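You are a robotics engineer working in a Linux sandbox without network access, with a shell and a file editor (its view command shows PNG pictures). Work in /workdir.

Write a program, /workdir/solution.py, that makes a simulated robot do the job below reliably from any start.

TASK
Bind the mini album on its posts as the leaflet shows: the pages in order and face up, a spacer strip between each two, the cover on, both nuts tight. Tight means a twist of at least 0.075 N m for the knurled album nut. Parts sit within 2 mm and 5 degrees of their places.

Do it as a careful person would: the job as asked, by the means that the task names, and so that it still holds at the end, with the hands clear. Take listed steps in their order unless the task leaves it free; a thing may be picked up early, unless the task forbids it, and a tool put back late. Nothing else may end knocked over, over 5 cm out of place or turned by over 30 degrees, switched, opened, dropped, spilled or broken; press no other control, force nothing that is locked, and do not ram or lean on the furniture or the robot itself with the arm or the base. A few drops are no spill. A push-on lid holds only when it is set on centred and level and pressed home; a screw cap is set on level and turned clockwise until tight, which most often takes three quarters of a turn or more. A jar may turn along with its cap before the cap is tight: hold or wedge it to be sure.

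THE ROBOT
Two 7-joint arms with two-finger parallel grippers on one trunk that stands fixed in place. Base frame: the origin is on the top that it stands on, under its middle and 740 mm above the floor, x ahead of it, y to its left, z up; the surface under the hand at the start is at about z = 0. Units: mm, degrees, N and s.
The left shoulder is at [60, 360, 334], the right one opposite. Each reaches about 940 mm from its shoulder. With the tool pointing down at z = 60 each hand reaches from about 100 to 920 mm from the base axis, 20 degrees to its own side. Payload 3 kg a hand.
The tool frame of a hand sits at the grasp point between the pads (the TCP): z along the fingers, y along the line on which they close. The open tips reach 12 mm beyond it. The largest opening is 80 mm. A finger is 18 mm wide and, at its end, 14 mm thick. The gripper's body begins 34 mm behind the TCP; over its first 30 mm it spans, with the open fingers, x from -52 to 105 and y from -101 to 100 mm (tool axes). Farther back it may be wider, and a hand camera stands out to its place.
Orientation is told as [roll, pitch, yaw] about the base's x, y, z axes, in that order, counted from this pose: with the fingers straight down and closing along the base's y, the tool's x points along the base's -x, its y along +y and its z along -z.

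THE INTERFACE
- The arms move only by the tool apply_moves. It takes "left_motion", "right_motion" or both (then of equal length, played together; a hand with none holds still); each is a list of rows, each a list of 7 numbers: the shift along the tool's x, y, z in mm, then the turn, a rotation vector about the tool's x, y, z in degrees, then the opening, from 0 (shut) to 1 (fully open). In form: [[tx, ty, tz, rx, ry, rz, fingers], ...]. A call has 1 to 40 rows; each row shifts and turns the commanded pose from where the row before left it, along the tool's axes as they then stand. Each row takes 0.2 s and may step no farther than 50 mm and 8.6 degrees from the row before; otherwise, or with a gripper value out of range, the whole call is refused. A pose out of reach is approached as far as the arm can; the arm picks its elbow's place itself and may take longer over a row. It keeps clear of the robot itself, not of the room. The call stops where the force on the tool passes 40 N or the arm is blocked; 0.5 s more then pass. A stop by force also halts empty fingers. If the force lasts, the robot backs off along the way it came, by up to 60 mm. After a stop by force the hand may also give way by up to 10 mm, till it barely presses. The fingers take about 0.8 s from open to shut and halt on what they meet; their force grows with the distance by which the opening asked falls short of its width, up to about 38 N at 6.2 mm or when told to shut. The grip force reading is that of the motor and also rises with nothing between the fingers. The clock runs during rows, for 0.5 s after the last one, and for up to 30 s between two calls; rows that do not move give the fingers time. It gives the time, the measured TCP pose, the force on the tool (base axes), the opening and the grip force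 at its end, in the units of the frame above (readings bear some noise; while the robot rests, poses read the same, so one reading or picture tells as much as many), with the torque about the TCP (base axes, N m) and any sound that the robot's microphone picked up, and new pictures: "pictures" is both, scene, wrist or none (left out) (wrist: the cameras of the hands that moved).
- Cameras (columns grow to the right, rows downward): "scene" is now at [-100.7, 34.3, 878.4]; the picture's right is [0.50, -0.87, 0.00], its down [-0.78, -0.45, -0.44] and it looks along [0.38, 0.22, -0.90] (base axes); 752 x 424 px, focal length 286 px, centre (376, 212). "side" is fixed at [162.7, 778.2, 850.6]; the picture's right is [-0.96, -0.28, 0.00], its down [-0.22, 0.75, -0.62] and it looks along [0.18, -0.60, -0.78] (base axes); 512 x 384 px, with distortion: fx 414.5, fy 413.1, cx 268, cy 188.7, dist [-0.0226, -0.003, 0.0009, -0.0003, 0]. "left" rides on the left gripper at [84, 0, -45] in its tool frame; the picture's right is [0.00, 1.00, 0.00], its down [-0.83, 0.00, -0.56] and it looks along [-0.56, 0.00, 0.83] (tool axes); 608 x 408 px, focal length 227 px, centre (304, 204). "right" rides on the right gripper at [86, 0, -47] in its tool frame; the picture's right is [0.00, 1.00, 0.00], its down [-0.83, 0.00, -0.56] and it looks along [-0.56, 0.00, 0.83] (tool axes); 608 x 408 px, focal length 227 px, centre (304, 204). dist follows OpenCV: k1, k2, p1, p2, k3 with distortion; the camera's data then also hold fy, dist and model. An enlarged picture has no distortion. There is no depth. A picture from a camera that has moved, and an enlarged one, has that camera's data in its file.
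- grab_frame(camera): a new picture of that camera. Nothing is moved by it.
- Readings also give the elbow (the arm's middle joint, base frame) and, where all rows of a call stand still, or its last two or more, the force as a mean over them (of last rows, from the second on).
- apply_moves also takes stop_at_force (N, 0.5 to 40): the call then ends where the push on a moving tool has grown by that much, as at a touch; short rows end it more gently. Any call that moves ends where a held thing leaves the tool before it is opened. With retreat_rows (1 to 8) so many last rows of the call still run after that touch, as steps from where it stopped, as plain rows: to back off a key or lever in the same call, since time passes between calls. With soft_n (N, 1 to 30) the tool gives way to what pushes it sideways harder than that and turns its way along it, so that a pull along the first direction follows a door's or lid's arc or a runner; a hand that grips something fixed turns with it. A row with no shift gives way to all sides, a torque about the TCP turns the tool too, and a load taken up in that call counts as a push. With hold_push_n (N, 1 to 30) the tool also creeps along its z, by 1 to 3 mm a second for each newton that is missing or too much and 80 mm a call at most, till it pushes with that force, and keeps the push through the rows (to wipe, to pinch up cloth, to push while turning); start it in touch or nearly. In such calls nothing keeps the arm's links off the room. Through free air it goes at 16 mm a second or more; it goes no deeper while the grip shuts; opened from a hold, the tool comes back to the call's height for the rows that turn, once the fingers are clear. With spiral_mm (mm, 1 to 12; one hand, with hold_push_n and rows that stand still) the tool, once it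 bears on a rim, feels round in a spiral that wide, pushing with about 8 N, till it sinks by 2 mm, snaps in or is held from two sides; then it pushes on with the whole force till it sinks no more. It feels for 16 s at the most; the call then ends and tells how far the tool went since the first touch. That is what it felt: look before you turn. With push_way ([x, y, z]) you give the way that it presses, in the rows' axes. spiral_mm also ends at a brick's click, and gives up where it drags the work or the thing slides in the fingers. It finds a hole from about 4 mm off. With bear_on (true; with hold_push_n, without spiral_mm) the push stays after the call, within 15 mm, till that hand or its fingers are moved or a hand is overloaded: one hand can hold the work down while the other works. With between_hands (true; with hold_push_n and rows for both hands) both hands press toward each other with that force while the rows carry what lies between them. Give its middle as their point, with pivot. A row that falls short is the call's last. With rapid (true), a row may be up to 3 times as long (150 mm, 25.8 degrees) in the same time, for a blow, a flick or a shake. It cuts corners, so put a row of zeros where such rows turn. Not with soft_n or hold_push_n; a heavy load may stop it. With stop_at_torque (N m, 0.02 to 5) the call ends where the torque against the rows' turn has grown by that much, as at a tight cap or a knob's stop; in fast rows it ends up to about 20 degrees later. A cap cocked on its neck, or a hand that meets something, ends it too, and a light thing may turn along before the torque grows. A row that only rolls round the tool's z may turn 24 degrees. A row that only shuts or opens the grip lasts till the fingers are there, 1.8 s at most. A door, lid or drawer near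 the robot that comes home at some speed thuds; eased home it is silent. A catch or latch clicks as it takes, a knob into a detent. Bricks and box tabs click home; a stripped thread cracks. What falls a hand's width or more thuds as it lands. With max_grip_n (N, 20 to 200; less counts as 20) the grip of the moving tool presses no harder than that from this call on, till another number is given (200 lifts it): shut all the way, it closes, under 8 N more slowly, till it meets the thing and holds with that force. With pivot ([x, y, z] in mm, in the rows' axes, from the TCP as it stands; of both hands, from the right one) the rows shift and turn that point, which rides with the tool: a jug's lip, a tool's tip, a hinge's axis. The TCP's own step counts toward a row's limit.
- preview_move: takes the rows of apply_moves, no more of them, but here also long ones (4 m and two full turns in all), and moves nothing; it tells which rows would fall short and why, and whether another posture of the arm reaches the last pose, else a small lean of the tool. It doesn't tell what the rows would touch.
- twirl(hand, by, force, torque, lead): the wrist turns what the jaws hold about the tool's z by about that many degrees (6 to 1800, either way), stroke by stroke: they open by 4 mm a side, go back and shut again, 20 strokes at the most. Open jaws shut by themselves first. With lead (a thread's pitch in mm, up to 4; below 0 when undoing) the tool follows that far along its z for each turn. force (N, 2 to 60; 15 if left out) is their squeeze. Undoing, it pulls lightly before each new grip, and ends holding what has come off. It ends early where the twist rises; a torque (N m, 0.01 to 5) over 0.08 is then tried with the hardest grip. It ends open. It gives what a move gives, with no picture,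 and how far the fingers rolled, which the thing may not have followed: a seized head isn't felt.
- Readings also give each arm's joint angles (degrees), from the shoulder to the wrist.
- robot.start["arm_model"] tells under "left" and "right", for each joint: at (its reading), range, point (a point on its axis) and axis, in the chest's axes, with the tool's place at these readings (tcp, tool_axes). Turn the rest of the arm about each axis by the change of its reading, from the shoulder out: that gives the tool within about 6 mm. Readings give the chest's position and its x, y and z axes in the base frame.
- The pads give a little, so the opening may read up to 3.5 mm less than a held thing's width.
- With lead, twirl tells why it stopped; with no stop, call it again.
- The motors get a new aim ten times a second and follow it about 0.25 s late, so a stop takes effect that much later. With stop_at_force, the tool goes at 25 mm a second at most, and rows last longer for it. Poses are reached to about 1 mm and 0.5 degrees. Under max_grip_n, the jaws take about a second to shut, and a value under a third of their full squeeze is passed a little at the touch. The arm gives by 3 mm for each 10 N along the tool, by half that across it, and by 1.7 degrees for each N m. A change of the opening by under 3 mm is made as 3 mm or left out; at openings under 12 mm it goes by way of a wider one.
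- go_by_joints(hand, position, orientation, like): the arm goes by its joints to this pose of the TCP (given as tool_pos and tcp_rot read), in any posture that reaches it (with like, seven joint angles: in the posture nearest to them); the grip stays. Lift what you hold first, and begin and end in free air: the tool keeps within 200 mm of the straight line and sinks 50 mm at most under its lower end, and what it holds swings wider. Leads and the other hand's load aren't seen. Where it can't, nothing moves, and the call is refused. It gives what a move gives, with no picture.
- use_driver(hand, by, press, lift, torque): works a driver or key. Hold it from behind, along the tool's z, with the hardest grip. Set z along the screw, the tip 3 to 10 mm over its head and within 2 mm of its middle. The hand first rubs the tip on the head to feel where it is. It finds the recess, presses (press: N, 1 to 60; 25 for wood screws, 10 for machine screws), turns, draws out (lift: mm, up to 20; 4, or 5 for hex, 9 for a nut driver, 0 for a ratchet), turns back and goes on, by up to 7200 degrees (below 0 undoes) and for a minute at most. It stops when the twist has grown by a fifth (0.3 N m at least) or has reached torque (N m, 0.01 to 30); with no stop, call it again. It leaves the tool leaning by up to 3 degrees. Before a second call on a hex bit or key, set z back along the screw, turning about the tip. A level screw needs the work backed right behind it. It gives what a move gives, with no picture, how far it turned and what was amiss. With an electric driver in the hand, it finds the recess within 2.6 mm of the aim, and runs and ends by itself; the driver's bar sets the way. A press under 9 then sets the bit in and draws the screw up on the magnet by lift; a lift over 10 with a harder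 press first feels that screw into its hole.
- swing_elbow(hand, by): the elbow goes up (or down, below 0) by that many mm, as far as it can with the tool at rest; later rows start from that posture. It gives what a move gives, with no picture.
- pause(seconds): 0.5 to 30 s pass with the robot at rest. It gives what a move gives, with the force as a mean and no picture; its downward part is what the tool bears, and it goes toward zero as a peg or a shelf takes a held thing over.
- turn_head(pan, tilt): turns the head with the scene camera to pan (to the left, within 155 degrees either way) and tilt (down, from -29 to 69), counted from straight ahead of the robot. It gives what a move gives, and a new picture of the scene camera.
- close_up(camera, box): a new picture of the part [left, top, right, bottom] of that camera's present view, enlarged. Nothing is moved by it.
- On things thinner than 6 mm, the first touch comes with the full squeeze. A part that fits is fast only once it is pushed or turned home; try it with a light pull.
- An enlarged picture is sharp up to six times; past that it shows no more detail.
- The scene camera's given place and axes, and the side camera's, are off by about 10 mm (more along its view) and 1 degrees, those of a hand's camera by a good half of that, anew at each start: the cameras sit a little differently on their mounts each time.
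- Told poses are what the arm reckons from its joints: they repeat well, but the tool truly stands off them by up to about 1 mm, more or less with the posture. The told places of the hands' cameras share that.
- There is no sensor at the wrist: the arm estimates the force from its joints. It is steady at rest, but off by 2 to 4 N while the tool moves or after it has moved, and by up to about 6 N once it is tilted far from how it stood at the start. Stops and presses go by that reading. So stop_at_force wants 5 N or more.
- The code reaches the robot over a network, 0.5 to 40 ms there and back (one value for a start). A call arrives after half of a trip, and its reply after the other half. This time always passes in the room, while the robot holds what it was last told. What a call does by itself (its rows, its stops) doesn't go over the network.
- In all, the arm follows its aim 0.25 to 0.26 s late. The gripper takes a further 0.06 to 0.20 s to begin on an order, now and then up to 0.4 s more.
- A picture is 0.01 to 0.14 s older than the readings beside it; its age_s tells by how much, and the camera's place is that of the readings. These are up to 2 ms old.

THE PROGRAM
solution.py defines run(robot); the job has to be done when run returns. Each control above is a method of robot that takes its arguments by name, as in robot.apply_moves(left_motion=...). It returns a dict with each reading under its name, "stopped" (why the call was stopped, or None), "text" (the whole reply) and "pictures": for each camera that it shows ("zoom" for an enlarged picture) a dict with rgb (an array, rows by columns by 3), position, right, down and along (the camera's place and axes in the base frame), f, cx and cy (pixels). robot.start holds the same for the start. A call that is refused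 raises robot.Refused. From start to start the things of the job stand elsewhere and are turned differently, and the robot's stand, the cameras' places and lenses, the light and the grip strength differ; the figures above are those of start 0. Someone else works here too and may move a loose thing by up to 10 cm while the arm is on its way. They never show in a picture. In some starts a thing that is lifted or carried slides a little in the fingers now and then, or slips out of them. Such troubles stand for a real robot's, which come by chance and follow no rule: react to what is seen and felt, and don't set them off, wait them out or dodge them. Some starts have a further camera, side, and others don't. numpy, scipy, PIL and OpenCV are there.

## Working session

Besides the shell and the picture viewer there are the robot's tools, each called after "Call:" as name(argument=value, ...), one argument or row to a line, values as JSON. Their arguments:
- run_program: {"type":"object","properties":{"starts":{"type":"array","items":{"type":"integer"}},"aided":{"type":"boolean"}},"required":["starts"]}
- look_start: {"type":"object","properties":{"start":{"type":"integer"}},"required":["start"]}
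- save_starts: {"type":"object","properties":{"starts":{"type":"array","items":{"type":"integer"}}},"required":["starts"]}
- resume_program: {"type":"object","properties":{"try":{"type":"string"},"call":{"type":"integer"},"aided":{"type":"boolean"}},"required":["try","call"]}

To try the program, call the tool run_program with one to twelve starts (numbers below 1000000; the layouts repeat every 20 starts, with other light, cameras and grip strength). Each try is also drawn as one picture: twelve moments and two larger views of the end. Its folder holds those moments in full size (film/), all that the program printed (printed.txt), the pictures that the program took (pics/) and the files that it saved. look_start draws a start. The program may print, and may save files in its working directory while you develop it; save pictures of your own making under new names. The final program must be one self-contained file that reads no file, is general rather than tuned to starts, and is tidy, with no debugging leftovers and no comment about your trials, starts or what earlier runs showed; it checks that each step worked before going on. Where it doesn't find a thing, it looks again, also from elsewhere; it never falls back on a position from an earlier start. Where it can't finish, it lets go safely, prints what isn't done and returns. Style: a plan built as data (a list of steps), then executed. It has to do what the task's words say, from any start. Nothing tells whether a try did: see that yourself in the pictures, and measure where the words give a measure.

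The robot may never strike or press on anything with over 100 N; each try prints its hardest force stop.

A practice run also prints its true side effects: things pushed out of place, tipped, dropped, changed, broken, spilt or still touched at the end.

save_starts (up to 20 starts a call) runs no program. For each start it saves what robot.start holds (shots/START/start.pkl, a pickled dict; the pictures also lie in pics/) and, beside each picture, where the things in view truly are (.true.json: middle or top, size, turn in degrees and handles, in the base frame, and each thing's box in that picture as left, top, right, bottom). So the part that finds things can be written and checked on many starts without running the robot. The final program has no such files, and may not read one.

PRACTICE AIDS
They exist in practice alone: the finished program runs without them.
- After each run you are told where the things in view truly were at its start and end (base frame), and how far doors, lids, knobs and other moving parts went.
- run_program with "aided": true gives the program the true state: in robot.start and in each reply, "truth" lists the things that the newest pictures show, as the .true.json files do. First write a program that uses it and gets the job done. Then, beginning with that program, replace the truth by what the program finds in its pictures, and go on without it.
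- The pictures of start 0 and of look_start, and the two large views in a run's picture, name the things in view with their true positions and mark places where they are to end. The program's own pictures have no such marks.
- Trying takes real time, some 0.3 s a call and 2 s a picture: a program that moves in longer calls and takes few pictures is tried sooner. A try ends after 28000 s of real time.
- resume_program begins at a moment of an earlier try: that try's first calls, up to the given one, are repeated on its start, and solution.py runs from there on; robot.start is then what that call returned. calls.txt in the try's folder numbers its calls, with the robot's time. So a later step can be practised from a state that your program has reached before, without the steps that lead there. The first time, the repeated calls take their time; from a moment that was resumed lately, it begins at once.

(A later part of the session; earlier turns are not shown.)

```bash
cd /workdir; cat src/p3_job.py
```

```text
# --------------------------------------------------------------------------------- job

Load = namedtuple("Load", "name pose")
Pick = namedtuple("Pick", "key arm grip rest")
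LOOK_RISE, PULL, LEAST_WIDTH = 62.0, 44.0, 10.0
NUT_GRIP, NUT_FOOT, NUT_CLEARANCE = 4.0, (0, 0, -NUT_HEIGHT), 2 * NUT_RADIUS + 12
# Degrees and N m. Weaker fingers slip before the first twist is reached; the last is still tight.
TWIRLS = [(360, 0.15), (720, 0.15), (720, 0.15), (720, 0.15), (360, 0.15),
          (360, 0.125), (360, 0.125), (360, 0.105), (720, 0.105), (360, 0.105)]
CALIBRATION_VIEWS = [
    ((0, 0, 70), (0, 0, 90)), ((0, 35, 60), (0, 30, 90)), ((-55, 10, 60), (0, 0, 90)),
    ((50, 10, 60), (0, 0, 90)), ((0, -15, 80), (0, -20, 90)), ((0, -30, 150), (0, 0, 90)),
    ((0, 0, 70), (0, 0, 175)), ((5, 0, 70), (0, 0, 0)), ((0, 0, 70), (0, 0, -90)),
]


class Grip(namedtuple("Grip", "offset height lean yaw on_trinket", defaults=[False])):
    """Where a hand takes a part, in the part's frame: by its edges, or by the trinket on a page."""

    @property
    def pose(self):
        return tool_frame((self.on_trinket * (TRINKET_X + PAGE.hole_x), self.offset, self.height),
                          (0, self.lean, self.yaw))

    @property
    def spot(self):
        """What grips have in common whose fingers come down in the same places."""
        return self.offset, self.yaw % 180, self.on_trinket

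    def width(self, name):
        return 2 * TRINKET_RADIUS if self.on_trinket else size_of(name)[0]

    def opening(self, name):
        return self.width(name) + (24 if self.on_trinket else 14)

    def holds(self, name, width):
        return LEAST_WIDTH < width < 45 if self.on_trinket else abs(width - self.width(name) + 1) < 3.5


def extent(name):
    """The corners of the box around a part, in its own frame."""
    plate = KINDS[name].plate
    if plate is None:
        return corners((-NUT_RADIUS, NUT_RADIUS), (-NUT_RADIUS, NUT_RADIUS), (-NUT_HEIGHT, 0))
    return corners((-plate.half_width, plate.half_width), (-HALF_LENGTH, HALF_LENGTH), (-plate.thickness, 0))


def size_of(name):
    return np.ptp(extent(name), axis=0)


def between_pads(name, pose):
    """A part's pose in the tool's axes, centred and squared as the shutting pads leave it."""
    across = pose[:3, 0] if name != "nut" else np.cross(pose[:3, 2], np.cross((0, 1, 0), pose[:3, 2]))
    turn = np.eye(4)
    turn[:3, :3] = Rotation.from_rotvec(np.cross(across, (0, np.sign(across[1]), 0))).as_matrix()
    pose = turn @ pose
    return frame((0, -pose[1, 3], 0)) @ pose


def body_meets(hand, points):
    """Whether the gripper's body comes down on any of the points."""
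    local = within(hand, points[..., None, :])
    low, high = (extreme(HAND.reshape(2, -1, 3), 1) + (0, 0, 1) for extreme in (np.min, np.max))
    return np.any(np.all(local < high, -1) & np.all(local[..., :2] > low[:, :2], -1))


def fingers_meet(hand, opening, points):
    """How far short of that pose the fingers come down on one of the points."""
    local = within(hand, points)
    return np.max(TIP - local[:, 2], where=in_finger(local, opening, 1) & (np.abs(local[:, 0]) < 11), initial=0)


def sight_blocked(hand, spot, points):
    """Whether the hand camera's line of sight to a spot passes under any of the points."""
    gaps = points[:, None] - np.linspace(spot, placed(hand, CAMERA), 20)
    return np.any((np.linalg.norm(gaps[..., :2], axis=-1) < 5) & (gaps[..., 2] > 0))


class Job:
    def __init__(self, robot):
        self.robot = robot
        self.left, self.right = Arm(robot, "left"), Arm(robot, "right")
        self.overview = None
        self.board = None
        self.album = None
        self.order = None
        self.stack = []
        self.nuts_on = []
        self.known = {name: [] for name in KINDS}
        self.rests = {}
        self.blocked_picks, self.bad_spots, self.vain_pulls = set(), set(), 0

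    # ---- getting about

    @property
    def floor(self):
        return self.board.height if self.board else 0.0

    def album_top(self):
        """Points all over the top of the album: on the stack, its trinket, and the posts or their nuts."""
        if self.album is None:
            return np.zeros((0, 3))
        stack = grid(np.linspace(-1, 1, 10) * PAGE.half_width - PAGE.hole_x,
                     np.linspace(-1, 1, 20) * HALF_LENGTH, self.stack_height).reshape(-1, 3)
        stack[:, 2] += TRINKET_HEIGHT * np.all(np.abs(stack[:, :2] - (TRINKET_X, 0)) < TRINKET_RADIUS, 1)
        caps = [circle((0, side * HOLE_Y, self.stack_height + NUT_HEIGHT + 2), NUT_RADIUS, 12) if side in self.nuts_on
                else circle((0, side * HOLE_Y, POST_HEIGHT - 2), POST_RADIUS, 4) for side in (-1, 1)]
        return placed(self.album, np.vstack([stack, np.vstack(caps)[:, :3]]))

    def clear(self, arm, way, load=None, over_album=True):
        """Whether the hand keeps off the leaflet, the board and the album, and a load from over the album."""
        if self.board is None:
            return True
        album = self.album_top()
        for start, end in zip(way, way[1:]):
            step = step_between(start, end)
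            for share in np.linspace(0, 1, 7)[1:]:
                pose = nudged(start, np.r_[0, 0, 0, step[3:] * share])
                pose[:3, 3] += share * (end[:3, 3] - start[:3, 3])
                hand = placed(pose, HAND)
                leaflet = self.board.high[0] + 12 + 0.55 * hand[:, 2]
                if np.any(hand[:, 0] > leaflet) or hand[:, 2].min() < self.floor + 16 or body_meets(pose, album):
                    return False
                if load and not over_album and self.over_album(load.name, pose @ load.pose):
                    return False
        return True

    def over_album(self, name, pose, margin=8):
        low, high = extent(name)[[0, -1]]
        local = within(self.album, placed(pose, grid(np.linspace(low[0], high[0], 4), np.linspace(low[1], high[1], 6))))
        return np.any((np.abs(local[..., 0] + PAGE.hole_x) < PAGE.half_width + margin)
                      & (np.abs(local[..., 1]) < HALF_LENGTH + margin))

    def route(self, arm, goal, before=(), after=(), load=None):
        """A way to the goal that the arm can go: up, across and down. None if there is none."""
        start = before[-1] if before else arm.pose
        height = self.floor + (66 if load else 80)
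        up, over = at_least(start, height), at_least(goal, height)
        if not self.clear(arm, [over, goal, *after]):
            return None
        lane = self.board.middle[0] + 65 if self.board else 400
        ys = up[1, 3], over[1, 3]
        hubs = [[], [np.clip(360 * arm.outward, min(ys), max(ys))], ys]
        turn = wrapped(heading(over) - heading(up))
        turns = [turn] + [turn - np.copysign(360, turn)] * int(abs(turn) > 25)
        ways = [[up, *sweep([up, *(frame((lane, y, max(up[2, 3], over[2, 3]))) for y in hub), over], by), goal]
                for by in turns for hub in hubs]
        ways = [way for way in ways if self.clear(arm, way)]
        if load:
            ways.sort(key=lambda way: not self.clear(arm, way, load, over_album=False))
        for way in ways:
            fine, possible = arm.preview([*before, *way, *after])
            if fine or not possible:
                return way if fine else None
        return None

    def travel(self, arm, goal):
        """Goes to the goal with an empty hand, if it can. Tells whether it got there."""
        self.make_room(arm)
        way = self.route(arm, goal)
        return way is not None and not arm.follow(way)

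    def make_room(self, arm):
        """Parks the other arm, and sees to it that this one starts from a good posture."""
        self.park(self.right if arm is self.left else self.left)
        if arm is self.left and arm.twisted:
            self.park(arm)
        elif arm is self.right and (arm.twisted or arm.parked):
            self.get_ready(arm)

    def get_ready(self, arm):
        """Brings the hand to where the upper arm stands upright, and untwists the arm there."""
        ready = tool_frame((410, -110 * arm.outward, 280), (0, 0, -45 * arm.outward))
        if not arm.parked:
            way = self.route(arm, ready)
            if way is None or arm.follow(way):
                self.lift_clear(arm)
            if arm.twisted:
                arm.raise_elbow()
        if arm.parked or arm.twisted:
            arm.go_by_joints(ready)

    def lift_clear(self, arm):
        """Lifts the hand high enough to go by its joints, aslant and turning where it can't rise straight."""
        arm.follow([at_least(arm.pose, self.floor + 170)], 15, stop_at_force=10)
        for ahead, turn in product((0, 50, 100), (0, -40, 40)):
            if arm.pose[2, 3] > self.floor + 150:
                return
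            goal = tool_frame((arm.pose[0, 3] + ahead, arm.pose[1, 3], self.floor + 170),
                              (0, 0, heading(arm.pose) + turn))
            if self.clear(arm, [arm.pose, goal]) and arm.preview([goal])[0]:
                arm.follow([goal], 15, stop_at_force=10)
        if arm.pose[2, 3] < self.floor + 105:
            raise Unfinished(f"the {arm.side} hand can't rise from the board")

    def park(self, arm):
        if arm.parked:
            return
        if arm.twisted or arm.pose[2, 3] < 330:
            self.get_ready(arm)
        goal = tool_frame((330, 620 * arm.outward, 300), (0, 0, 45 * arm.outward))
        if not arm.go_by_joints(goal):
            way = self.route(arm, goal)
            if way is None or arm.follow(way):
                raise Unfinished(f"the {arm.side} arm finds no way out of the work area")
        arm.parked = True

    # ---- preparing

    def withdraw_hands(self):
        for arm in (self.left, self.right):
            high = at_least(arm.pose, 350)
            arm.follow([frame((-30, 0, 0)) @ high, frame((min(0, 420 - high[0, 3]), 0, 0)) @ high])
        self.park(self.left)

    def survey(self):
        for y in (120, -50, 280):
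            if self.travel(self.right, tool_frame((380, y, 300), (0, 25, 0))):
                self.overview = self.right.look()
                board = Board(self.overview)
                if board.found:
                    self.board = board
                    self.remember(self.overview, KINDS)
                    debug(f"  board {board.low} {board.high}")  #D
                    if any(self.known[name] for name in PAGE_COLOURS):
                        return
        raise Unfinished("the craft board with the parts was not found")

    def read_leaflet(self):
        x, y = self.board.middle
        for back, aside, height, pitch in ((30, 0, 280, -45), (0, -70, 270, -45), (50, 60, 250, -50), (0, 0, 330, -38)):
            if self.travel(self.right, tool_frame((x + back, min(y + aside, 230), height), (0, pitch, 0))):
                self.order = leaflet_order(self.right.look(), self.board)
                if self.order:
                    print("The leaflet's order:", ", ".join(self.order))
                    return
        raise Unfinished("the leaflet could not be read")

    def calibrate(self, side):
        """Finds how a hand camera sits, by looking at one page from several sides."""
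        arm = getattr(self, side)
        handy = np.array([370, 330 if arm is self.left else -20])
        pages = sorted((name for name in PAGE_COLOURS if self.known[name]),
                       key=lambda name: np.linalg.norm(self.known[name][0][:2, 3] - handy))
        self.make_room(arm)
        for name in (pages[:1] + pages)[:4]:
            views, poses = [], []
            page = self.where(name)
            spot = frame(page[:3, 3])
            for offset, rpy in CALIBRATION_VIEWS:
                if self.travel(arm, spot @ tool_frame(offset, rpy)):
                    view = arm.look(placed(page, extent(name)), margin=12)
                    pose = self.sight(view, name, page, (spot[2, 3] - self.floor,))
                    if pose is not None:
                        views.append(view)
                        poses.append(pose)
            self.known[name] = poses[-1:]
            if len(views) >= 4:
                mount, miss, doubt = solve_mount(views, poses)
                if miss < 1.2 and doubt < 1:
                    arm.mount = mount
                    if arm is self.right:
                        self.overview.mount = mount
                        self.board = Board(self.overview)
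                        self.remember(self.overview, KINDS)
                    return
        raise Unfinished(f"the {side} hand's camera could not be calibrated")

    def find_album(self):
        """The back has the cover's paper; its posts tell it from the cover."""
        for _ in range(2):
            for back in sorted(self.known["cover"], key=lambda pose: hole_contrast(self.overview, COVER, pose)):
                back = turned_toward(levelled(back), np.eye(4))
                views = self.album_views(back @ frame((COVER.hole_x, 0, 0)))
                if len(views) < 2:
                    continue
                starts = [raised(back, rise) for rise in (0, -5, 5, -10, -15)]
                back = levelled(best_fit(views, [plate_outline(COVER, holes=False)], starts,
                                         (8, 8, 8, 0.5, 0.5, 4), (6, 4, 2, 1, 0.6)).pose)
                starts = [back @ frame(rpy=(0, 0, yaw)) @ frame((COVER.hole_x, y, 0))
                          for y in (0, -4, 4, -8, 8) for yaw in (0, 180)]
                posts = best_fit(views, [posts_outline(0)], starts, (3, 4, 0.01, 0.01, 0.01, 3), (3, 2, 1, 0.6), 0.8)
                debug(f"  back {show(back)} posts {show(posts.pose)} s {posts.support:.2f}")  #D
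                debug_draw("album", views, [(posts_outline(0), posts.pose), (plate_outline(COVER, False), back)])  #D
                if posts.support > 0.6:
                    self.album = posts.pose
                    self.board.height = back[2, 3] - BACK_THICKNESS
                    self.forget("cover", back)
                    self.note_rests()
                    return
            self.known["cover"] = []
            self.where("cover")
        raise Unfinished("the album back with its posts was not found")

    def note_rests(self):
        """Where the parts lie at first, others can be laid down later."""
        risers = [frame((*pose[:2, 3], self.floor + RISER_HEIGHT), (0, 0, heading(turned_toward(pose, self.album))))
                  for name in PAGE_COLOURS + ["cover"] for pose in self.known[name]]
        self.rests = {name: risers for name in KINDS}
        self.rests["nut"] = [frame((*pose[:2, 3], self.floor)) for pose in self.known["nut"] + risers]

    # ---- keeping track of the loose parts

    def heights(self, name):
        """Where a stray part's top may be, above the board: on it, half way up the album, or on the stack."""
        top = BACK_THICKNESS + self.stack_height + size_of(name)[2]
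        return 6, 20, max(top, 34)

    def may_lie(self, name, pose):
< truncated lines 313-779 >
...d = self.album @ frame((x, y, 0), (0, 0, heading(pose) - heading(self.album)))
            self.measure_posts(views, self.stack_height, shifted)

    def bind(self, name):
        self.persist(lambda: self.try_to_bind(name))
        self.stack.append(name)

    def bind_page(self, number):
        self.bind(self.order[number])

    def try_to_bind(self, name):
        def seated_hand(load):
            seat = self.seat(name)
            seats = [seat, seat @ frame(rpy=(0, 0, 180))] if name == "spacer" else [seat]
            hands = [seat @ np.linalg.inv(load.pose) for seat in seats]
            return [raised(hand, 2) for hand in hands if abs(wrapped(heading(hand) - 90)) < 90]

        self.fetch(name, seated_hand)
        try:
            self.thread(name)
        except Slip as slip:
            over_posts = np.linalg.norm(slip.pose[:2, 3] - self.seat(name)[:2, 3]) < 15
            if not (over_posts and self.caught_by_posts(name)):
                raise
            self.known[name] = [pose for pose in self.known[name] if not near(pose, self.seat(name), 40)]
        self.check_seated(name)

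    def thread(self, name):
        arm, thickness = self.right, size_of(name)[2]
        seat = self.seat(name)
        if name == "spacer" and abs(wrapped(heading(seat @ np.linalg.inv(arm.load.pose)) - 90)) > 90:
            seat = seat @ frame(rpy=(0, 0, 180))
        travel = POST_HEIGHT - self.stack_height
        holes = corners([KINDS[name].plate.hole_x], (-HOLE_Y, HOLE_Y), [-thickness])

        def hand_at(gap):
            return raised(seat, travel + gap) @ np.linalg.inv(arm.load.pose)

        aside = np.clip(within(self.album, (arm.pose @ arm.load.pose)[:3, 3])[1], -115, 115)
        beside_posts = [frame(self.album[:3, :3] @ (-15, y, 0)) @ hand_at(9) for y in (aside, 0)]
        self.carry_to(arm, hand_at(9), via=beside_posts)
        for _ in range(3):
            self.measure_load(arm)
            if tilt(hand_at(0)) > 8 or not arm.preview([hand_at(6), hand_at(3 - travel)])[0]:
                raise Mishap(f"the {name} has shifted too far in the fingers")
            arm.settle(hand_at(7), 0.8, 0.5)
            for gap in (4, 1.5, -2, -5):
                if arm.descend(hand_at(gap)) > 2:
                    break
                debug(f"  gap {gap} off {step_between(hand_at(gap), arm.pose).round(2)}")  #D
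            self.check_load(arm)
            pose = self.measure_load(arm, enough=0.55)
            ends = within(self.album, placed(pose, holes))
            debug(f"  engaged {ends.round(1).tolist()} F {arm.reply['right_force']}")  #D
            if ends[:, 2].max() < POST_HEIGHT - 3 and np.hypot(ends[:, 0], np.abs(ends[:, 1]) - HOLE_Y).max() < 2.5:
                break
            self.carry(arm, [raised(arm.pose, 14)], 6)
        else:
            raise Mishap(f"the {name}'s holes did not find the posts")
        for radius in (0.7, 1.3, None):
            gap = arm.descend(hand_at(-travel - 1.5)) - 1.5
            debug(f"  lowered gap {gap:.1f} F {arm.reply['right_force']}")  #D
            if gap < 2.5 + TRINKET_HEIGHT * (name == "spacer") or radius is None or arm.width < size_of(name)[0] - 6:
                break
            arm.wiggle(radius)
            debug(f"  wiggled {show(arm.pose)} {arm.reply['text'].split('head pan')[-1]!r}")  #D
        self.let_go(arm)

    def top_part(self, name):
        """How far that part hangs above its seat and how it tilts, or None if it isn't on the posts."""
        plate, views = KINDS[name].plate, self.album_views(self.album)
        if not views:
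            return None
        seat, spine = self.seat(name), frame((plate.hole_x, 0, 0))
        starts = [seat @ spine @ frame((0, 0, rise), (0, -droop, 0)) @ np.linalg.inv(spine)
                  for rise, droop in ((0, 0), (4, 0), (5, 6), (10, 12), (18, 15), (20, 25), (26, 15), (28, 35),
                                      (12, 0), (30, 0), (38, 0))]
        outline = plate_outline(plate, holes=False)
        pose, share = best_fit(views, [outline], starts, (1, 1, 3, 3, 3, 1), (3, 2, 1, 0.6), 0.8)
        x, y, hang = within(seat @ spine, (pose @ spine)[:3, 3])
        debug(f"  top {name} s {share:.2f} off {np.round([x, y, hang], 2)} tilt {tilt(pose):.1f}" + truth_of(name, pose))  #D
        debug_draw("top_" + name, views, [(outline, pose), (posts_outline(self.stack_height + plate.thickness), self.album)])  #D
        if share < 0.63 or np.hypot(x, y) > 3.5 or not -2 < hang < POST_HEIGHT - self.stack_height + 1:
            return None
        grey = board_grey(self.overview, self.board)
        if (share < 0.8 or hang < -1) and not any(has_colour(view, grey, name, pose) for view in views):
            return None
        if hang < 3:
            self.measure_posts(views, self.stack_height + plate.thickness + max(0, hang), self.album)
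        return hang, tilt(pose)

    def caught_by_posts(self, name):
        """Whether a fallen part has got onto the posts. It is pressed on if only their tips are in its holes."""
        for _ in range(3):
            top = self.top_part(name)
            if top is None or top[0] < POST_HEIGHT - self.stack_height - 4:
                return top is not None
            self.press_spine()
        return False

    def check_seated(self, name):
        """Makes sure that the part lies on the stack, pressing it down if it hangs.

        What little gap is left after that, the nuts will close.
        """
        for leeway in (1.8, 1.8, 3.0, 3.0):
            top = self.top_part(name)
            if top and top[0] < leeway and top[1] < 2 * leeway:
                return
            self.press_spine()
        raise Unfinished(f"the {name} does not lie flat on the stack")

    def press_spine(self):
        arm = self.right
        arm.opening = 0
        for y in (0, -15):
            if self.travel(arm, turned_toward(self.album @ frame((6, 0, 0)), np.eye(4))
                           @ tool_frame((0, y, POST_HEIGHT + TIP + 12), (0, 0, 90))):
                arm.lower(POST_HEIGHT + 12 - self.stack_height, 9)
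                arm.follow([at_least(arm.pose, self.floor + 80)], 15)
                return

    # ---- the nuts

    def nut_at(self, side, height):
        """The pose of a nut on a post, with its underside at that height above the back."""
        return frame(placed(self.album, (0, side * HOLE_Y, height + NUT_HEIGHT)))

    def hand_on_nut(self, side, height, yaw):
        return self.nut_at(side, height) @ tool_frame((0, 0, NUT_GRIP), (0, 0, yaw))

    def screw_on(self, side):
        self.persist(lambda: self.turn_tight(side, self.set_nut_on(side), POST_HEIGHT - 1))
        self.nuts_on.append(side)

    def retighten(self, side):
        """Tightening one nut can ease the other."""
        if QUICK: return  #D
        arm = self.right
        arm.opening = NUT_CLEARANCE
        self.make_room(arm)
        yaw = self.twirling_yaw(side)
        if not self.travel(arm, self.hand_on_nut(side, self.stack_height + 15, yaw)):
            raise Unfinished("the way to the nut was blocked")
        arm.descend(self.hand_on_nut(side, self.stack_height, yaw))
        arm.settle(self.hand_on_nut(side, self.stack_height, yaw), 0.5, 0.5)
        self.turn_tight(side, yaw, self.stack_height)

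    def twirling_yaw(self, side):
        """A heading of the hand over a post that leaves the wrist room for its strokes."""
        for yaw in (90, 135, 160):
            strokes = [self.hand_on_nut(side, self.stack_height, yaw + by) for by in (0, -50, 0, 30)]
            above = self.hand_on_nut(side, POST_HEIGHT + 8, yaw)
            if self.route(self.right, above, after=strokes, load=self.right.load):
                return yaw
        return 135

    def set_nut_on(self, side):
        """Sets a nut level over the tip of a post, anew if it stands on it. Gives the hand's heading."""
        arm = self.right
        self.fetch("nut", lambda load: [self.hand_on_nut(side, POST_HEIGHT, yaw) for yaw in (90, 135)])
        yaw = self.twirling_yaw(side)
        self.carry_to(arm, self.hand_on_nut(side, POST_HEIGHT + 8, yaw), pace=10)

        def hand_at(gap):
            nut = self.nut_at(side, POST_HEIGHT + gap)
            hand = self.hand_on_nut(side, POST_HEIGHT + gap, yaw)
            return frame(placed(nut, NUT_FOOT) - placed(hand @ arm.load.pose, NUT_FOOT)) @ hand

        for gaps in ((7, 4), (1.5,)):
            self.measure_load(arm)
            x, y, z = arm.load.pose[:3, 3]
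            if tilt(arm.load.pose) > 3.5 or np.hypot(x, y) > 1.5 or z > NUT_GRIP + 4:
                raise Mishap("the nut has shifted in the fingers")
            for gap in gaps:
                self.carry(arm, [hand_at(gap)], 5)
        for _ in range(4):
            arm.settle(hand_at(1.5))
            arm.descend(hand_at(-3.5), 6)
            debug(f"  nut down {show(arm.pose @ arm.load.pose)} post {self.nut_at(side, POST_HEIGHT)[:3, 3].round(1)}")  #D
            self.check_load(arm)
            if within(self.album, placed(arm.pose @ arm.load.pose, NUT_FOOT))[2] < POST_HEIGHT - 1.3:
                return yaw
        raise Mishap("the nut does not slip over its post")

    def twirl(self, by, twist):
        """Turns the nut under the right hand. Tells whether the twist rose, and how far the fingers rolled.

        Where the arm is cramped, the strokes are short, and some headings leave no room for them at all.
        """
        arm, way, rolled = self.right, np.sign(by), 0
        headings = [heading(arm.pose) + change for change in (-15, 12, -30, 25)]
        for _ in range(8):
            stopped = arm.note(self.robot.twirl(hand=arm.side, by=float(by - way * rolled), force=15, torque=twist,
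                                                lead=float(way * THREAD_PITCH))) or ""
            arm.opening, arm.load = arm.width, None
            debug(f"  twirl {show(arm.pose)} w {arm.width} {arm.reply['text'].split('head pan')[-1]!r} T {arm.reply['right_ft_torque']}")  #D
            rolled += abs(arm.reply["fingers rolled"])
            if "no room" in stopped:
                arm.jaws(NUT_CLEARANCE)
                if not headings:
                    break
                turned = tool_frame(arm.pose[:3, 3], (0, 0, headings.pop(0)))
                arm.follow([turned])
                arm.settle(turned, 0.5, 1)
            elif stopped or rolled > abs(by) - 90 or arm.width < 2 * NUT_RADIUS + 1:
                break
        return "rose" in stopped, rolled

    def nut_height(self, side, expected):
        """How high the nut's underside stands above the back, or None if it isn't on its post."""
        arm = self.right
        for rise in (0, 20):
            if rise:
                arm.rise(rise)
            view = arm.look(placed(self.nut_at(side, expected), extent("nut")))
            view.finger_margin = 1.0
            starts = [self.nut_at(side, expected + off) for off in (0, 2, -2, 4)]
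            pose, share = best_fit([view], [nut_outline], starts, (1, 1, 3, 4, 4, 1), (2.5, 1.5, 1, 0.6, 0.4), 0.75)
            x, y, z = within(self.album, placed(pose, NUT_FOOT))
            debug(f"  nut s {share:.2f} {x:.1f} {y:.1f} {z:.1f} tilt {tilt(pose):.1f} expected {expected:.1f} stack {self.stack_height}" + truth_of("nut", pose))  #D
            debug_draw("nut", [view], [(nut_outline, pose)])  #D
            if share > 0.5 and np.hypot(x, y - side * HOLE_Y) < 3:
                return z
        return None

    def turn_tight(self, side, yaw, height):
        """Runs the nut down its post till it bears on the cover and a further twirl can't turn it."""
        arm, jams = self.right, 0
        for by, twist in TWIRLS:
            rose, rolled = self.twirl(by, twist)
            height = self.nut_height(side, max(self.stack_height, height - THREAD_PITCH * rolled / 360))
            if height is None:
                self.look_for_fallen(arm, "nut", self.nut_at(side, self.stack_height))
                raise Mishap("the nut did not take the thread")
            if QUICK: rose, rolled, height = True, 0, self.stack_height  #D
            stalled, down = rose and rolled < 45, height < self.stack_height + 3
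            if stalled and down:
                arm.rise(30)
                return
            arm.settle(self.hand_on_nut(side, height, yaw), 0.5, 0.5)
            jams = jams + 1 if stalled else 0
            if jams == 2:
                break
        if down:
            arm.rise(30)
            raise Unfinished("the nut does not come tight")
        self.take_nut_off()
        raise Mishap("the nut does not run down its post")

    def take_nut_off(self):
        arm = self.right
        for _ in range(6):
            self.twirl(-720, 0.15)
            if arm.width < 2 * NUT_RADIUS + 1:
                arm.opening, arm.load = 0, Load("nut", np.linalg.inv(tool_frame((0, 0, NUT_GRIP), (0, 0, 0))))
                return self.carry(arm, [raised(arm.pose, 12)], 5)
        arm.rise(30)
        raise Unfinished("the nut is jammed on its post")

    def clear_hands(self):
        for arm in (self.left, self.right):
            self.set_aside(arm)
            self.park(arm)


Step = namedtuple("Step", "what action arguments")


def build_plan():
    plan = [
        Step("draw the hands back", Job.withdraw_hands, ()),
        Step("find the board and the parts", Job.survey, ()),
        Step("read the leaflet", Job.read_leaflet, ()),
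        Step("calibrate the right camera", Job.calibrate, ("right",)),
        Step("calibrate the left camera", Job.calibrate, ("left",)),
        Step("find the posts", Job.find_album, ()),
    ]
    for number in range(len(PAGE_COLOURS)):
        if number:
            plan.append(Step(f"put on spacer {number}", Job.bind, ("spacer",)))
        plan.append(Step(f"put on page {number + 1}", Job.bind_page, (number,)))
    return plan + [
        Step("put on the cover", Job.bind, ("cover",)),
        Step("screw the first nut tight", Job.screw_on, (-1,)),
        Step("screw the second nut tight", Job.screw_on, (1,)),
        Step("make sure the first nut is still tight", Job.retighten, (-1,)),
        Step("clear the hands", Job.clear_hands, ()),
    ]


def run(robot):
    if debug_start(robot): return  #D
    job, plan = Job(robot), build_plan()
    for number, step in enumerate(plan):
        if debug_checkpoint(job, number): continue  #D
        print(f"Step {number + 1}: {step.what}")
        debug(f"  t {job.right.reply['time']:.0f} {job.left.reply['time']:.0f}")  #D
        try:
            step.action(job, *step.arguments)
        except (Unfinished, Mishap, robot.Refused) as trouble:
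            print("Stopped:", trouble)
            print("Not done:", "; ".join(step.what for step in plan[number:]))
            try:
                job.clear_hands()
            except (Unfinished, Mishap, robot.Refused) as trouble:
                print("The hands could not be cleared:", trouble)
            return
    print("The album is bound.")
```

```bash
cd /workdir; sed -n 305,560p src/p3_job.py
```

```text
    # ---- keeping track of the loose parts

    def heights(self, name):
        """Where a stray part's top may be, above the board: on it, half way up the album, or on the stack."""
        top = BACK_THICKNESS + self.stack_height + size_of(name)[2]
        return 6, 20, max(top, 34)

    def may_lie(self, name, pose):
        """Whether a part can lie there: in front of the leaflet, and high up only on the album."""
        aloft = self.album is not None and pose[2, 3] > self.floor + 30 and not self.over_album(name, pose, 30)
        return pose[0, 3] < self.board.high[0] + 20 and not aloft

    def sightings(self, view, name, expected=None, heights=(10,)):
        """The poses of the loose parts of that kind in a picture, the surest first."""
        found = []
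        for height in heights:
            top = TopView(view, self.floor + height, self.board, expected)
            found += top.sightings(name, 8 if name in ("spacer", "nut") else 4)
        poses, bound = [], [self.nut_at(side, self.stack_height) for side in self.nuts_on if name == "nut"]
        for sighting in sorted(found, key=lambda sighting: -sighting.support):
            if self.may_lie(name, sighting.pose) and not any(same_thing(view, sighting.pose, p) for p in bound + poses):
                poses.append(sighting.pose)
        return poses if name in ("spacer", "nut", "cover") else poses[:1]

    def remember(self, view, names, heights=(10,)):
        for name in names:
            found = self.sightings(view, name, heights=heights)
            if found:
                self.known[name] = found
            debug(f"  seen {name}: " + " | ".join(show(pose) for pose in found))  #D

    def sight(self, view, name, expected, heights):
        """The pose of the part of that kind that a picture shows nearest to where it is expected."""
        found = self.sightings(view, name, expected, heights)
        return min(found, key=lambda pose: np.linalg.norm(pose[:3, 3] - expected[:3, 3]), default=None)

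    def forget(self, name, pose):
        self.known[name] = [other for other in self.known[name] if not near(other, pose, 25)]

    def where(self, name):
        """Where a loose part of that kind was last seen. Looks for one if none is known."""
        x, y = self.board.middle
        lookouts = [(self.right, 30, -50, 300), (self.left, 50, 270, 300), (self.right, 30, -260, 300),
                    (self.right, 60, -50, 190), (self.right, 60, -250, 190), (self.left, 70, 130, 190),
                    (self.left, 70, 300, 190), (self.right, -40, -130, 230), (self.left, 0, 400, 260)]
        for arm, ahead, aside, height in lookouts:
            if self.known[name]:
                break
            if self.travel(arm, tool_frame((x + ahead, y + aside, height), (0, 25, 0))):
                self.remember(arm.look(), [name], heights=self.heights(name))
        if not self.known[name]:
            raise Unfinished(f"no loose {name} was found")
        return self.known[name][0]

    # ---- picking up and putting down

    def as_gripped(self, name, pose, grip):
        """The pose that the hand goes by. It rolls with a part only where there is room below the lower edge."""
        plate = KINDS[name].plate
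        if plate is None:
            pose = pose @ frame(rpy=(0, 0, -heading(pose)))
        if tilt(pose) < 2.5:
            return levelled(pose)
        if plate is None or grip.on_trinket:
            return pose
        roll, sag = np.degrees(np.arcsin(pose[2, 0])), plate.half_width * abs(pose[2, 0])
        room = placed(pose, (0, grip.offset, -plate.thickness))[2] - sag - self.floor
        upright = name == "spacer" or (room < 4 and abs(roll) < 20)
        return raised(pose @ frame(rpy=(0, roll, 0)), -sag) if upright else pose

    def hand_on(self, name, pose, grip):
        return self.as_gripped(name, pose, grip) @ grip.pose

    def grip_costs(self, name, pose, direct):
        """The grips for that kind of part, each with how awkward it is."""
        if name == "nut":
            return {Grip(0, NUT_GRIP, 0, yaw): abs(yaw - 90) / 90 for yaw in (90, 135, 45, 0, 180, -45, -90, -135)}
        depth, leans = (1.5, (0,)) if direct else (3.0, (0, 15, 30, -10, 42))
        offsets = (0, -9, 9, -43, 43) if name == "spacer" else (0, -15, 15, -28, 28)
        if not direct:
            offsets += (-25, 25, -54, 54) if name == "spacer" and self.over_album(name, pose) else (-50, 50)
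        costs = {Grip(offset, TIP - size_of(name)[2] - depth, lean, yaw): abs(offset) / 30
                 for lean, offset, yaw in product(leans, offsets, (90, -90))}
        if not direct and name in TRINKET_PAGES:
            reluctance = 1 if self.bad_spots else 6
            costs.update({Grip(0, TIP - 1, lean, yaw, on_trinket=True): reluctance + yaw % 180 / 90
                          for lean, yaw in product((0, 15, -15), (0, 180, 90, -90))})
        return {grip: cost + abs(grip.lean) / 12 + abs(wrapped(heading(pose) + grip.yaw - 45)) / 400
                for grip, cost in costs.items()}

    def grips(self, name, pose, direct, view):
        """The grips that may fit a part where it lies, the most promising first."""
        if len(self.bad_spots) > (1 if direct else 4) or (direct and tilt(pose) > 12):
            return []
        album, costs = self.album_top(), {}
        grey = None if view is None else board_grey(view, self.board)
        beside = size_of(name)[0] / 2 + np.linspace(3, 21, 8)
        prints = grid(np.linspace(-10, 10, 9), np.r_[-beside, beside], TIP - 2)
        for grip, cost in self.grip_costs(name, pose, direct).items():
            hand = self.hand_on(name, pose, grip)
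            short = max(fingers_meet(hand, opening, album) for opening in (grip.opening(name), grip.width(name)))
            hidden = name == "nut" and sight_blocked(raised(hand, 20), placed(pose, (0, 0, -3)), album)
            if short >= 6 or hidden or grip.spot in self.bad_spots:
                continue
            costs[grip] = cost + short
            if view is not None and not grip.on_trinket:
                points = placed(hand, prints)
                costs[grip] += 8 * np.mean(stands_out(*tones(view.colours(points), grey)) * view.shows(points))
        return sorted(costs, key=costs.get)

    def free_rests(self, name, own=None):
        """Where a part of that kind can be laid down. The part at the pose own is not in its own way."""
        taken = [pose for poses in self.known.values() for pose in poses if pose is not own]
        room = 50 if name == "nut" else 60
        return [rest for rest in self.rests[name] if not any(near(rest, pose, room) for pose in taken)]

    def choose(self, name, pose, target, verdicts, view):
        """An arm and a grip with which the part gets to its target, or else to a free rest.

        What is found out about each grip is kept in verdicts.
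        """
        rests = [raised(rest, size_of(name)[2]) for rest in self.free_rests(name, own=self.known[name][0])]
        rests = sorted((rest for rest in rests if not near(rest, pose, 10, 20)),
                       key=lambda rest: np.linalg.norm(rest[:2, 3] - (350, 0)))[:2]
        for arm, direct in ((self.right, True), (self.left, False), (self.right, False)):
            for grip in self.grips(name, pose, direct, view):
                key, load = (arm.side, direct, grip), Load(name, np.linalg.inv(grip.pose))
                if key not in verdicts:
                    yaws = (0, 180, -20, 160) if name == "spacer" else (0, -25, 25, 180)
                    goals = target(load) if direct else [rest @ frame(rpy=(0, 0, yaw)) @ grip.pose
                                                         for rest in rests for yaw in yaws]
                    goal = self.reachable_goal(arm, self.hand_on(name, pose, grip), load, goals)
                    verdicts[key] = None if goal is None else Pick(key, arm, grip, None if direct else goal @ load.pose)
                if verdicts[key]:
                    debug(f"  choice {key[:2] + tuple(map(float, grip))} {arm.reply[arm.side + '_joint angles']}")  #D
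                    return verdicts[key]
        return None

    def reachable_goal(self, arm, hand, load, goals):
        """The first of the goals to which the arm can carry what it grips at that pose."""
        above, goals = raised(hand, LOOK_RISE), [goal for goal in goals if arm.might_reach(goal)]
        if not (goals and arm.might_reach(hand) and arm.might_reach(above)):
            return None
        self.make_room(arm)
        way = self.route(arm, above, after=[hand])
        return next((goal for goal in goals if way and self.route(arm, goal, before=[*way, hand], load=load)), None)

    def fetch(self, name, target):
        """Ends with the part in the right hand, held so that it can go to its target."""
        for _ in range(4):
            pick = self.pick_up(name, target)
            if pick.rest is None:
                return
            self.put_down(pick.arm, pick.rest)
        raise Mishap("no good grip was found")

    def approach(self, name, target):
        """Brings a hand over the part. Gives the grip chosen, the part's pose and the picture of it."""
        pose, verdicts = at_least(self.where(name), self.floor + size_of(name)[2]), dict.fromkeys(self.blocked_picks)
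        pick = self.choose(name, pose, target, verdicts, None)
        for number in range(6):
            if pick is None:
                self.forget(name, pose)
                self.blocked_picks, self.bad_spots = set(), set()
                if self.over_album(name, pose, margin=25) or not self.known[name]:
                    self.pull_free(name, pose)
                raise Mishap(f"no grip fits the {name} where it lies")
            arm, before, hand = pick.arm, pick, self.hand_on(name, pose, pick.grip)
            arm.opening = FULL_OPENING
            if not self.travel(arm, raised(hand, LOOK_RISE)):
                self.blocked_picks.add(pick.key)
                raise Mishap("the way to it was blocked")
            seen, view = self.look_at(arm, name, pose)
            stayed, pose = near(seen, pose, 20, 15), seen
            if not stayed:
                verdicts, self.bad_spots = {}, set()
            elif not arm.preview([raised(self.hand_on(name, pose, pick.grip), rise) for rise in (45, 20, 0)])[0]:
                debug(f"  no way down {arm.reply[arm.side + '_joint angles']}")  #D
                verdicts[pick.key] = None
            elif number:
                return pick, pose, view
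            pick = self.choose(name, pose, target, verdicts, view)
            if pick is before and near(arm.pose, raised(hand, LOOK_RISE), 10):
                return pick, pose, view
        raise Mishap(f"no hand got over the {name}")

    def ways_out(self, name, pose):
        """Shifts that may free a part and keep it on the board: away from the album, to a rest, or lengthwise."""
        x, y, _ = within(self.album, pose[:3, 3])
        at_end = abs(y) - HALF_LENGTH > max(0, abs(x + PAGE.hole_x) - PAGE.half_width)
        away = self.album[:2, 1] * np.sign(y) if at_end else self.album[:2, 0] * np.sign(x)
        along = turned_toward(pose, self.album)[:2, 1] * np.sign(y)
        ends = [pose[:2, 3] + PULL * away] * int(self.over_album(name, pose, margin=55))
        ends += [rest[:2, 3] for rest in self.free_rests(name) if near(rest, pose, PULL)]
        ends += [pose[:2, 3] + PULL * way for way in (along, -along)]
        ends = np.clip(ends, self.board.low + 16, self.board.high - 16)
        shifts = [np.r_[shift, 0] for shift in ends - pose[:2, 3] if np.linalg.norm(shift) > 10]
        return np.roll(shifts, -self.vain_pulls, 0)

    def pull_free(self, name, pose):
        """Gets a hand over a part that no grip fits, and draws it a little way out."""
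        for shift, arm, turn in product(self.ways_out(name, pose), (self.right, self.left), (180, 0, 90, -90)):
            ahead, bearing = shift / np.linalg.norm(shift), np.degrees(np.arctan2(shift[1], shift[0]))
            hand = tool_frame(pose[:3, 3] + 3 * ahead + (0, 0, TIP), (0, 0, bearing + turn))
            above, end = raised(hand, LOOK_RISE), frame(shift) @ hand
            way = [hand, end, raised(end, self.floor + TIP + 3 - end[2, 3]), raised(end, 120)]
            if (turn % 180 and fingers_meet(hand, 0, self.album_top()) > 5) or not arm.might_reach(hand):
                continue
            self.make_room(arm)
            arm.opening = FULL_OPENING
            if self.route(arm, above, after=way) and self.travel(arm, above):
                if near(self.look_at(arm, name, pose)[0], pose, 4):
                    self.forget(name, pose)
                    self.pull(arm, name, pose, shift)
                    self.look_for_fallen(arm, name, frame(shift) @ pose)
                    self.vain_pulls += any(near(other, pose, 8) for other in self.known[name])
                return

    def pull(self, arm, name, pose, shift):
        """Presses the shut fingertips on the part below and moves them, as long as they stay on it."""
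        arm.jaws(0)
        arm.follow([raised(arm.pose, 45 - LOOK_RISE)], 15)
        for _ in range(3):
            if arm.lower(arm.pose[2, 3] - TIP - self.floor + 2, 6) < pose[2, 3] - self.floor + 12:
                break
            arm.follow([raised(arm.pose, 3), frame(4 * shift / np.linalg.norm(shift)) @ raised(arm.pose, 3)])
        debug(f"  pull {name} from {show(pose)} by {shift.round()} hand {show(arm.pose)} {arm.side}")  #D
        for _ in range(4):
            if arm.pose[2, 3] - TIP > self.floor + size_of(name)[2] / 2:
                arm.follow([frame(shift / 4) @ arm.pose], 2, hold_push_n=5)
        debug(f"  pulled hand {show(arm.pose)} F {arm.reply[arm.side + '_force']}")  #D

    def look_at(self, arm, name, pose):
        """Finds the part again from close by. Gives its pose and the picture."""
        view = arm.look(placed(pose, extent(name)), margin=12)
        seen = self.sight(view, name, pose, (pose[2, 3] - self.floor,))
        if seen is None:
            view = arm.look()
            seen = self.sight(view, name, pose, self.heights(name))
        self.forget(name, pose)
        if seen is None:
            raise Mishap(f"the {name} is not where it was")
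        seen = turned_toward(seen, pose) if name == "spacer" else seen
        debug(f"  look {name} {show(seen)}" + truth_of(name, seen))  #D
        self.forget(name, seen)
        self.known[name].insert(0, seen)
        return seen, view

    def pick_up(self, name, target):
        pick, pose, view = self.approach(name, target)
        arm, grip, thickness = pick.arm, pick.grip, size_of(name)[2]
        arm.opening = grip.opening(name)
        arm.follow([raised(self.hand_on(name, pose, grip), rise) for rise in (45, 20)], 25)
        close = arm.look(placed(pose, extent(name)))
        if name == "nut":
            above_board = pose[2, 3] - thickness - self.floor
```

```bash
cd /workdir; sed -n 560,785p src/p3_job.py
```

```text
            above_board = pose[2, 3] - thickness - self.floor
            start = along_ray(view, pose, -above_board) if abs(above_board) < 4 else pose
            pose, share = fit([close], nut_outline, start, (3, 3, 3, 0.5, 0.5, 0.01), (2, 1, 0.6, 0.4))
        else:
            pose, _ = best_fit([view, close], outlines_of(name), [pose], (3, 3, 4, 3, 3, 3), (3, 2, 1, 0.6))
            share = max(support([close], outline, pose) for outline in outlines_of(name))
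        debug(f"  close {name} {show(pose)} s {share:.2f}" + truth_of(name, pose))  #D
        debug_draw("pick_" + name, [view, close], [(outlines_of(name)[0], pose)])  #D
        if share < 0.5:
            arm.rise(LOOK_RISE - 20)
            self.blocked_picks.add(pick.key)
            raise Mishap(f"the {name} has moved, or is hidden from close by")
        self.take_hold(arm, name, self.as_gripped(name, pose, grip), grip)
        self.carry(arm, [raised(arm.pose, 25)], 10)
        return pick

    def take_hold(self, arm, name, pose, grip):
        """Shuts the fingers on a part, if they get far enough down beside it.

        They go down to the board where it lies on that, and stay above another part or the album below it.
        """
        hand, thickness = pose @ grip.pose, size_of(name)[2]
        arm.settle(at_least(raised(hand, 13), self.floor + TIP + 16), 0.5 if name == "nut" else 1.0, 1.0)
        gap = placed(pose, (0, grip.offset, -thickness))[2] - self.floor
        on_risers = tilt(pose) < 2.5 and abs(gap - RISER_HEIGHT) < 1.8
        if name != "nut" and gap < 2.5:
            hand = raised(hand, -1.5)
        elif name != "nut" and tilt(pose) < 8 and not on_risers:
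            hand = at_least(hand, self.floor + gap + TIP + 0.4)
        hand = raised(hand, fingers_meet(raised(hand, -0.5), grip.width(name), self.album_top()))
        for _ in range(2):
            arm.descend(hand)
            tips = within(pose, placed(arm.pose, corners((-6, 6), (0,), (TIP,))))
            overlap = TRINKET_HEIGHT * grip.on_trinket - tips[:, 2].min()
            if overlap > (5 if name == "nut" else 1.5):
                arm.jaws(0)
                break
        debug(f"  grip overlap {overlap:.1f} width {arm.width} hand {show(arm.pose)}")  #D
        if not grip.holds(name, arm.width):
            arm.jaws(grip.opening(name))
            arm.rise(LOOK_RISE)
            self.bad_spots.add(grip.spot)
            raise Mishap(f"the fingers did not get hold of the {name}")
        self.forget(name, pose)
        self.blocked_picks, self.bad_spots, self.vain_pulls = set(), set(), 0
        held = np.linalg.inv(arm.pose) @ pose
        arm.load = Load(name, held if grip.on_trinket else between_pads(name, held))

    def carry(self, arm, way, pace=25):
        stopped = arm.follow(way, pace)
        self.check_load(arm)
        if stopped:
            raise Mishap("the move ended early: " + stopped)

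    def carry_to(self, arm, goal, via=(), pace=25):
        """Carries the load to the goal, by way of the given poses if the arm can."""
        for first, *after in ([*via, goal], [goal]):
            way = self.route(arm, first, after=after, load=arm.load)
            if way:
                return self.carry(arm, way + after, pace)
        raise Mishap("there is no way with this grip")

    def check_load(self, arm):
        if "left the tool" in (arm.reply["stopped"] or "") or arm.width < LEAST_WIDTH:
            self.lost(arm)

    def lost(self, arm):
        name, last = arm.load.name, arm.pose @ arm.load.pose
        debug(f"  LOST {name} at {show(last)} t {arm.reply['time']}")  #D
        arm.load = None
        arm.jaws(FULL_OPENING)
        self.look_for_fallen(arm, name, last)
        raise Slip(name, last)

    def look_for_fallen(self, arm, name, last):
        """Looks for a part below the place where the hand last had it."""
        arm.follow([at_least(arm.pose, self.floor + 90)], 25)
        arm.opening = FULL_OPENING
        for back, rpy in product((0, 50), ((0, 25, 0), (0, 10, 0), (0, 10, 90), (0, 25, -90))):
            spot = tool_frame((*last[:2, 3], self.floor + 170), rpy) @ frame((-40 + back, 0, 0))
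            if self.travel(arm, spot):
                view = arm.look()
                pose = self.sight(view, name, last, self.heights(name))
                debug_draw("lost_" + name, [view], [] if pose is None else [(outlines_of(name)[0], pose)])  #D
                debug("  fell to " + ("?" if pose is None else show(pose)) + truth_of(name, last))  #D
                if pose is not None:
                    self.forget(name, pose)
                    self.known[name].insert(0, pose)
                return

    def measure_load(self, arm, enough=0.7):
        """Finds how the part sits in the fingers."""
        name, expected = arm.load.name, arm.pose @ arm.load.pose
        points = placed(expected, extent(name))
        views = [arm.look(points)]
        if name == "nut":
            views[0].finger_margin = -0.5
        else:
            far = points[np.argsort(within(arm.pose, points)[:, 0])[:4]]
            views.append(arm.look(np.vstack([far, far + 0.35 * (expected[:3, 3] - far.mean(0))])))
        slides = sorted(product((0, -7, 7, -15, 15), (0, -2.5, 2.5), (0, -6, 6, -14, 14)),
                        key=lambda slide: np.abs(slide) @ (1, 2, 1))
        starts = [arm.pose @ frame((x, 0, TIP - 3 + z), (0, pitch, 0)) @ frame((0, 0, 3 - TIP)) @ arm.load.pose
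                  for x, z, pitch in slides]
        slack = (5, 5, 3, 8, 8, 5)
        rough = best_fit(views, outlines_of(name), starts, slack, (4, 2, 1, 0.6, 0.4))
        pose, share = max(rough, best_fit(views, outlines_of(name), [rough.pose], slack, (2.5, 1.5, 1, 0.6, 0.4)),
                          key=lambda result: result.support)
        debug(f"  held {name} s {share:.2f} change {step_between(expected, pose).round(2)} at {show(pose)}" + truth_of(name, pose))  #D
        debug_draw("held_" + name, views, [(outlines_of(name)[0], pose)])  #D
        if share < enough:
            arm.follow([arm.pose])
            self.check_load(arm)
            raise Mishap(f"the {name} can't be made out in the fingers")
        arm.load = Load(name, np.linalg.inv(arm.pose) @ pose)
        return pose

    def put_down(self, arm, place):
        """Lays the load down at that pose, or lower, unless something else lies there."""
        name = arm.load.name
        self.carry_to(arm, raised(place @ np.linalg.inv(arm.load.pose), 25))
        try:
            self.measure_load(arm)
        except Mishap:
            if arm.load is None:
                raise
        goal = raised(place @ np.linalg.inv(arm.load.pose), 12)
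        if not (arm.preview([goal, raised(goal, -12)])[0] and self.clear(arm, [arm.pose, goal, raised(goal, -12)])):
            goal = raised(arm.pose, -10)
        self.carry(arm, [goal], 10)
        leeway = 9 if name == "spacer" else 4.5
        for _ in range(3):
            lowest = placed(arm.pose @ arm.load.pose, extent(name))[:, 2].min()
            if arm.lower(lowest - self.floor + 2, 6) < RISER_HEIGHT + leeway:
                return self.leave_loose(arm)
        self.carry(arm, [raised(arm.pose, 20)], 10)
        raise Mishap("the place to lay it down is taken")

    def let_go(self, arm):
        name, arm.load = arm.load.name, None
        arm.rise(0.6)
        arm.jaws(size_of(name)[0] + 10)
        arm.follow([raised(arm.pose, 15), at_least(raised(arm.pose, 15), self.floor + 80)], 15)
        arm.opening = FULL_OPENING

    def leave_loose(self, arm):
        self.known[arm.load.name].insert(0, levelled(arm.pose @ arm.load.pose))
        self.let_go(arm)

    def set_aside(self, arm):
        """Frees a hand that still holds something."""
        if arm.load is None:
            return
        name = arm.load.name
        arm.follow([at_least(arm.pose, self.floor + 76)], 10)
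        for rest in sorted(self.free_rests(name), key=lambda rest: np.linalg.norm(rest[:3, 3] - arm.pose[:3, 3])):
            place = turned_toward(rest, arm.pose @ arm.load.pose) @ frame((0, 0, size_of(name)[2]))
            with suppress(Mishap):
                self.put_down(arm, place)
            if arm.load is None:
                return
        arm.lower(arm.pose[2, 3] - self.floor - TIP, 6)
        self.leave_loose(arm)

    def persist(self, attempt, times=24):
        for _ in range(times):
            try:
                return attempt()
            except Mishap as mishap:
                print("  Trying again:", mishap)
                for arm in (self.left, self.right):
                    self.set_aside(arm)
                if not isinstance(mishap, Slip):
                    self.find_album_again()
        raise Unfinished("it went wrong too often")

    # ---- threading the parts

    @property
    def stack_height(self):
        return sum(size_of(name)[2] for name in self.stack)

    def seat(self, name):
        plate = KINDS[name].plate
        return self.album @ frame((-plate.hole_x, 0, self.stack_height + plate.thickness))

    def album_views(self, album):
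        """Two pictures along the posts, from either side of their line."""
        arm, views = self.right, []
        arm.opening = FULL_OPENING
        album = turned_toward(album, np.eye(4))
        points = placed(album, np.vstack([corners((-46, 9), (-HALF_LENGTH, HALF_LENGTH), (self.stack_height,)),
                                          corners((0,), (-HOLE_Y, HOLE_Y), (POST_HEIGHT,))]))
        for x in (-30, 32):
            for y in (0, -20, -40):
                if self.travel(arm, album @ tool_frame((x, y, POST_HEIGHT + 38), (0, 0, 90))):
                    views.append(arm.look(points, margin=8))
                    break
        return views

    def measure_posts(self, views, height, expected):
        posts = fit(views, posts_outline(height), expected, (0.7, 0.7, 0.01, 0.01, 0.01, 0.7), (2, 1.2, 0.7, 0.5))
        debug(f"  posts {show(posts.pose)} s {posts.support:.2f}" + truth_of("back", posts.pose))  #D
        if posts.support > 0.45:
            self.album = posts.pose

    def find_album_again(self):
        """The board lies loose, so a hand that met it may have shifted it."""
        plate, views = KINDS[self.stack[-1]].plate if self.stack else COVER, self.album_views(self.album)
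        if len(views) < 2:
            return
        top = frame((-plate.hole_x, 0, self.stack_height))
        starts = [self.album @ frame((*shift, 0)) @ top
                  for shift in sorted(product((0, -5, 5, -10, 10), repeat=2), key=np.linalg.norm)]
        pose, share = best_fit(views, [plate_outline(plate, holes=False)], starts,
                               (4, 4, 0.3, 0.1, 0.1, 2), (3, 2, 1, 0.6), 0.75)
        debug(f"  again {len(views)} s {share:.2f} moved {step_between(self.album, pose @ np.linalg.inv(top)).round(1)}")  #D
        if share > 0.7:
            x, y, _ = within(self.album, placed(pose @ np.linalg.inv(top), (0, 0, 0)))
            shifted = self.album @ frame((x, y, 0), (0, 0, heading(pose) - heading(self.album)))
            self.measure_posts(views, self.stack_height, shifted)

    def bind(self, name):
        self.persist(lambda: self.try_to_bind(name))
        self.stack.append(name)
```

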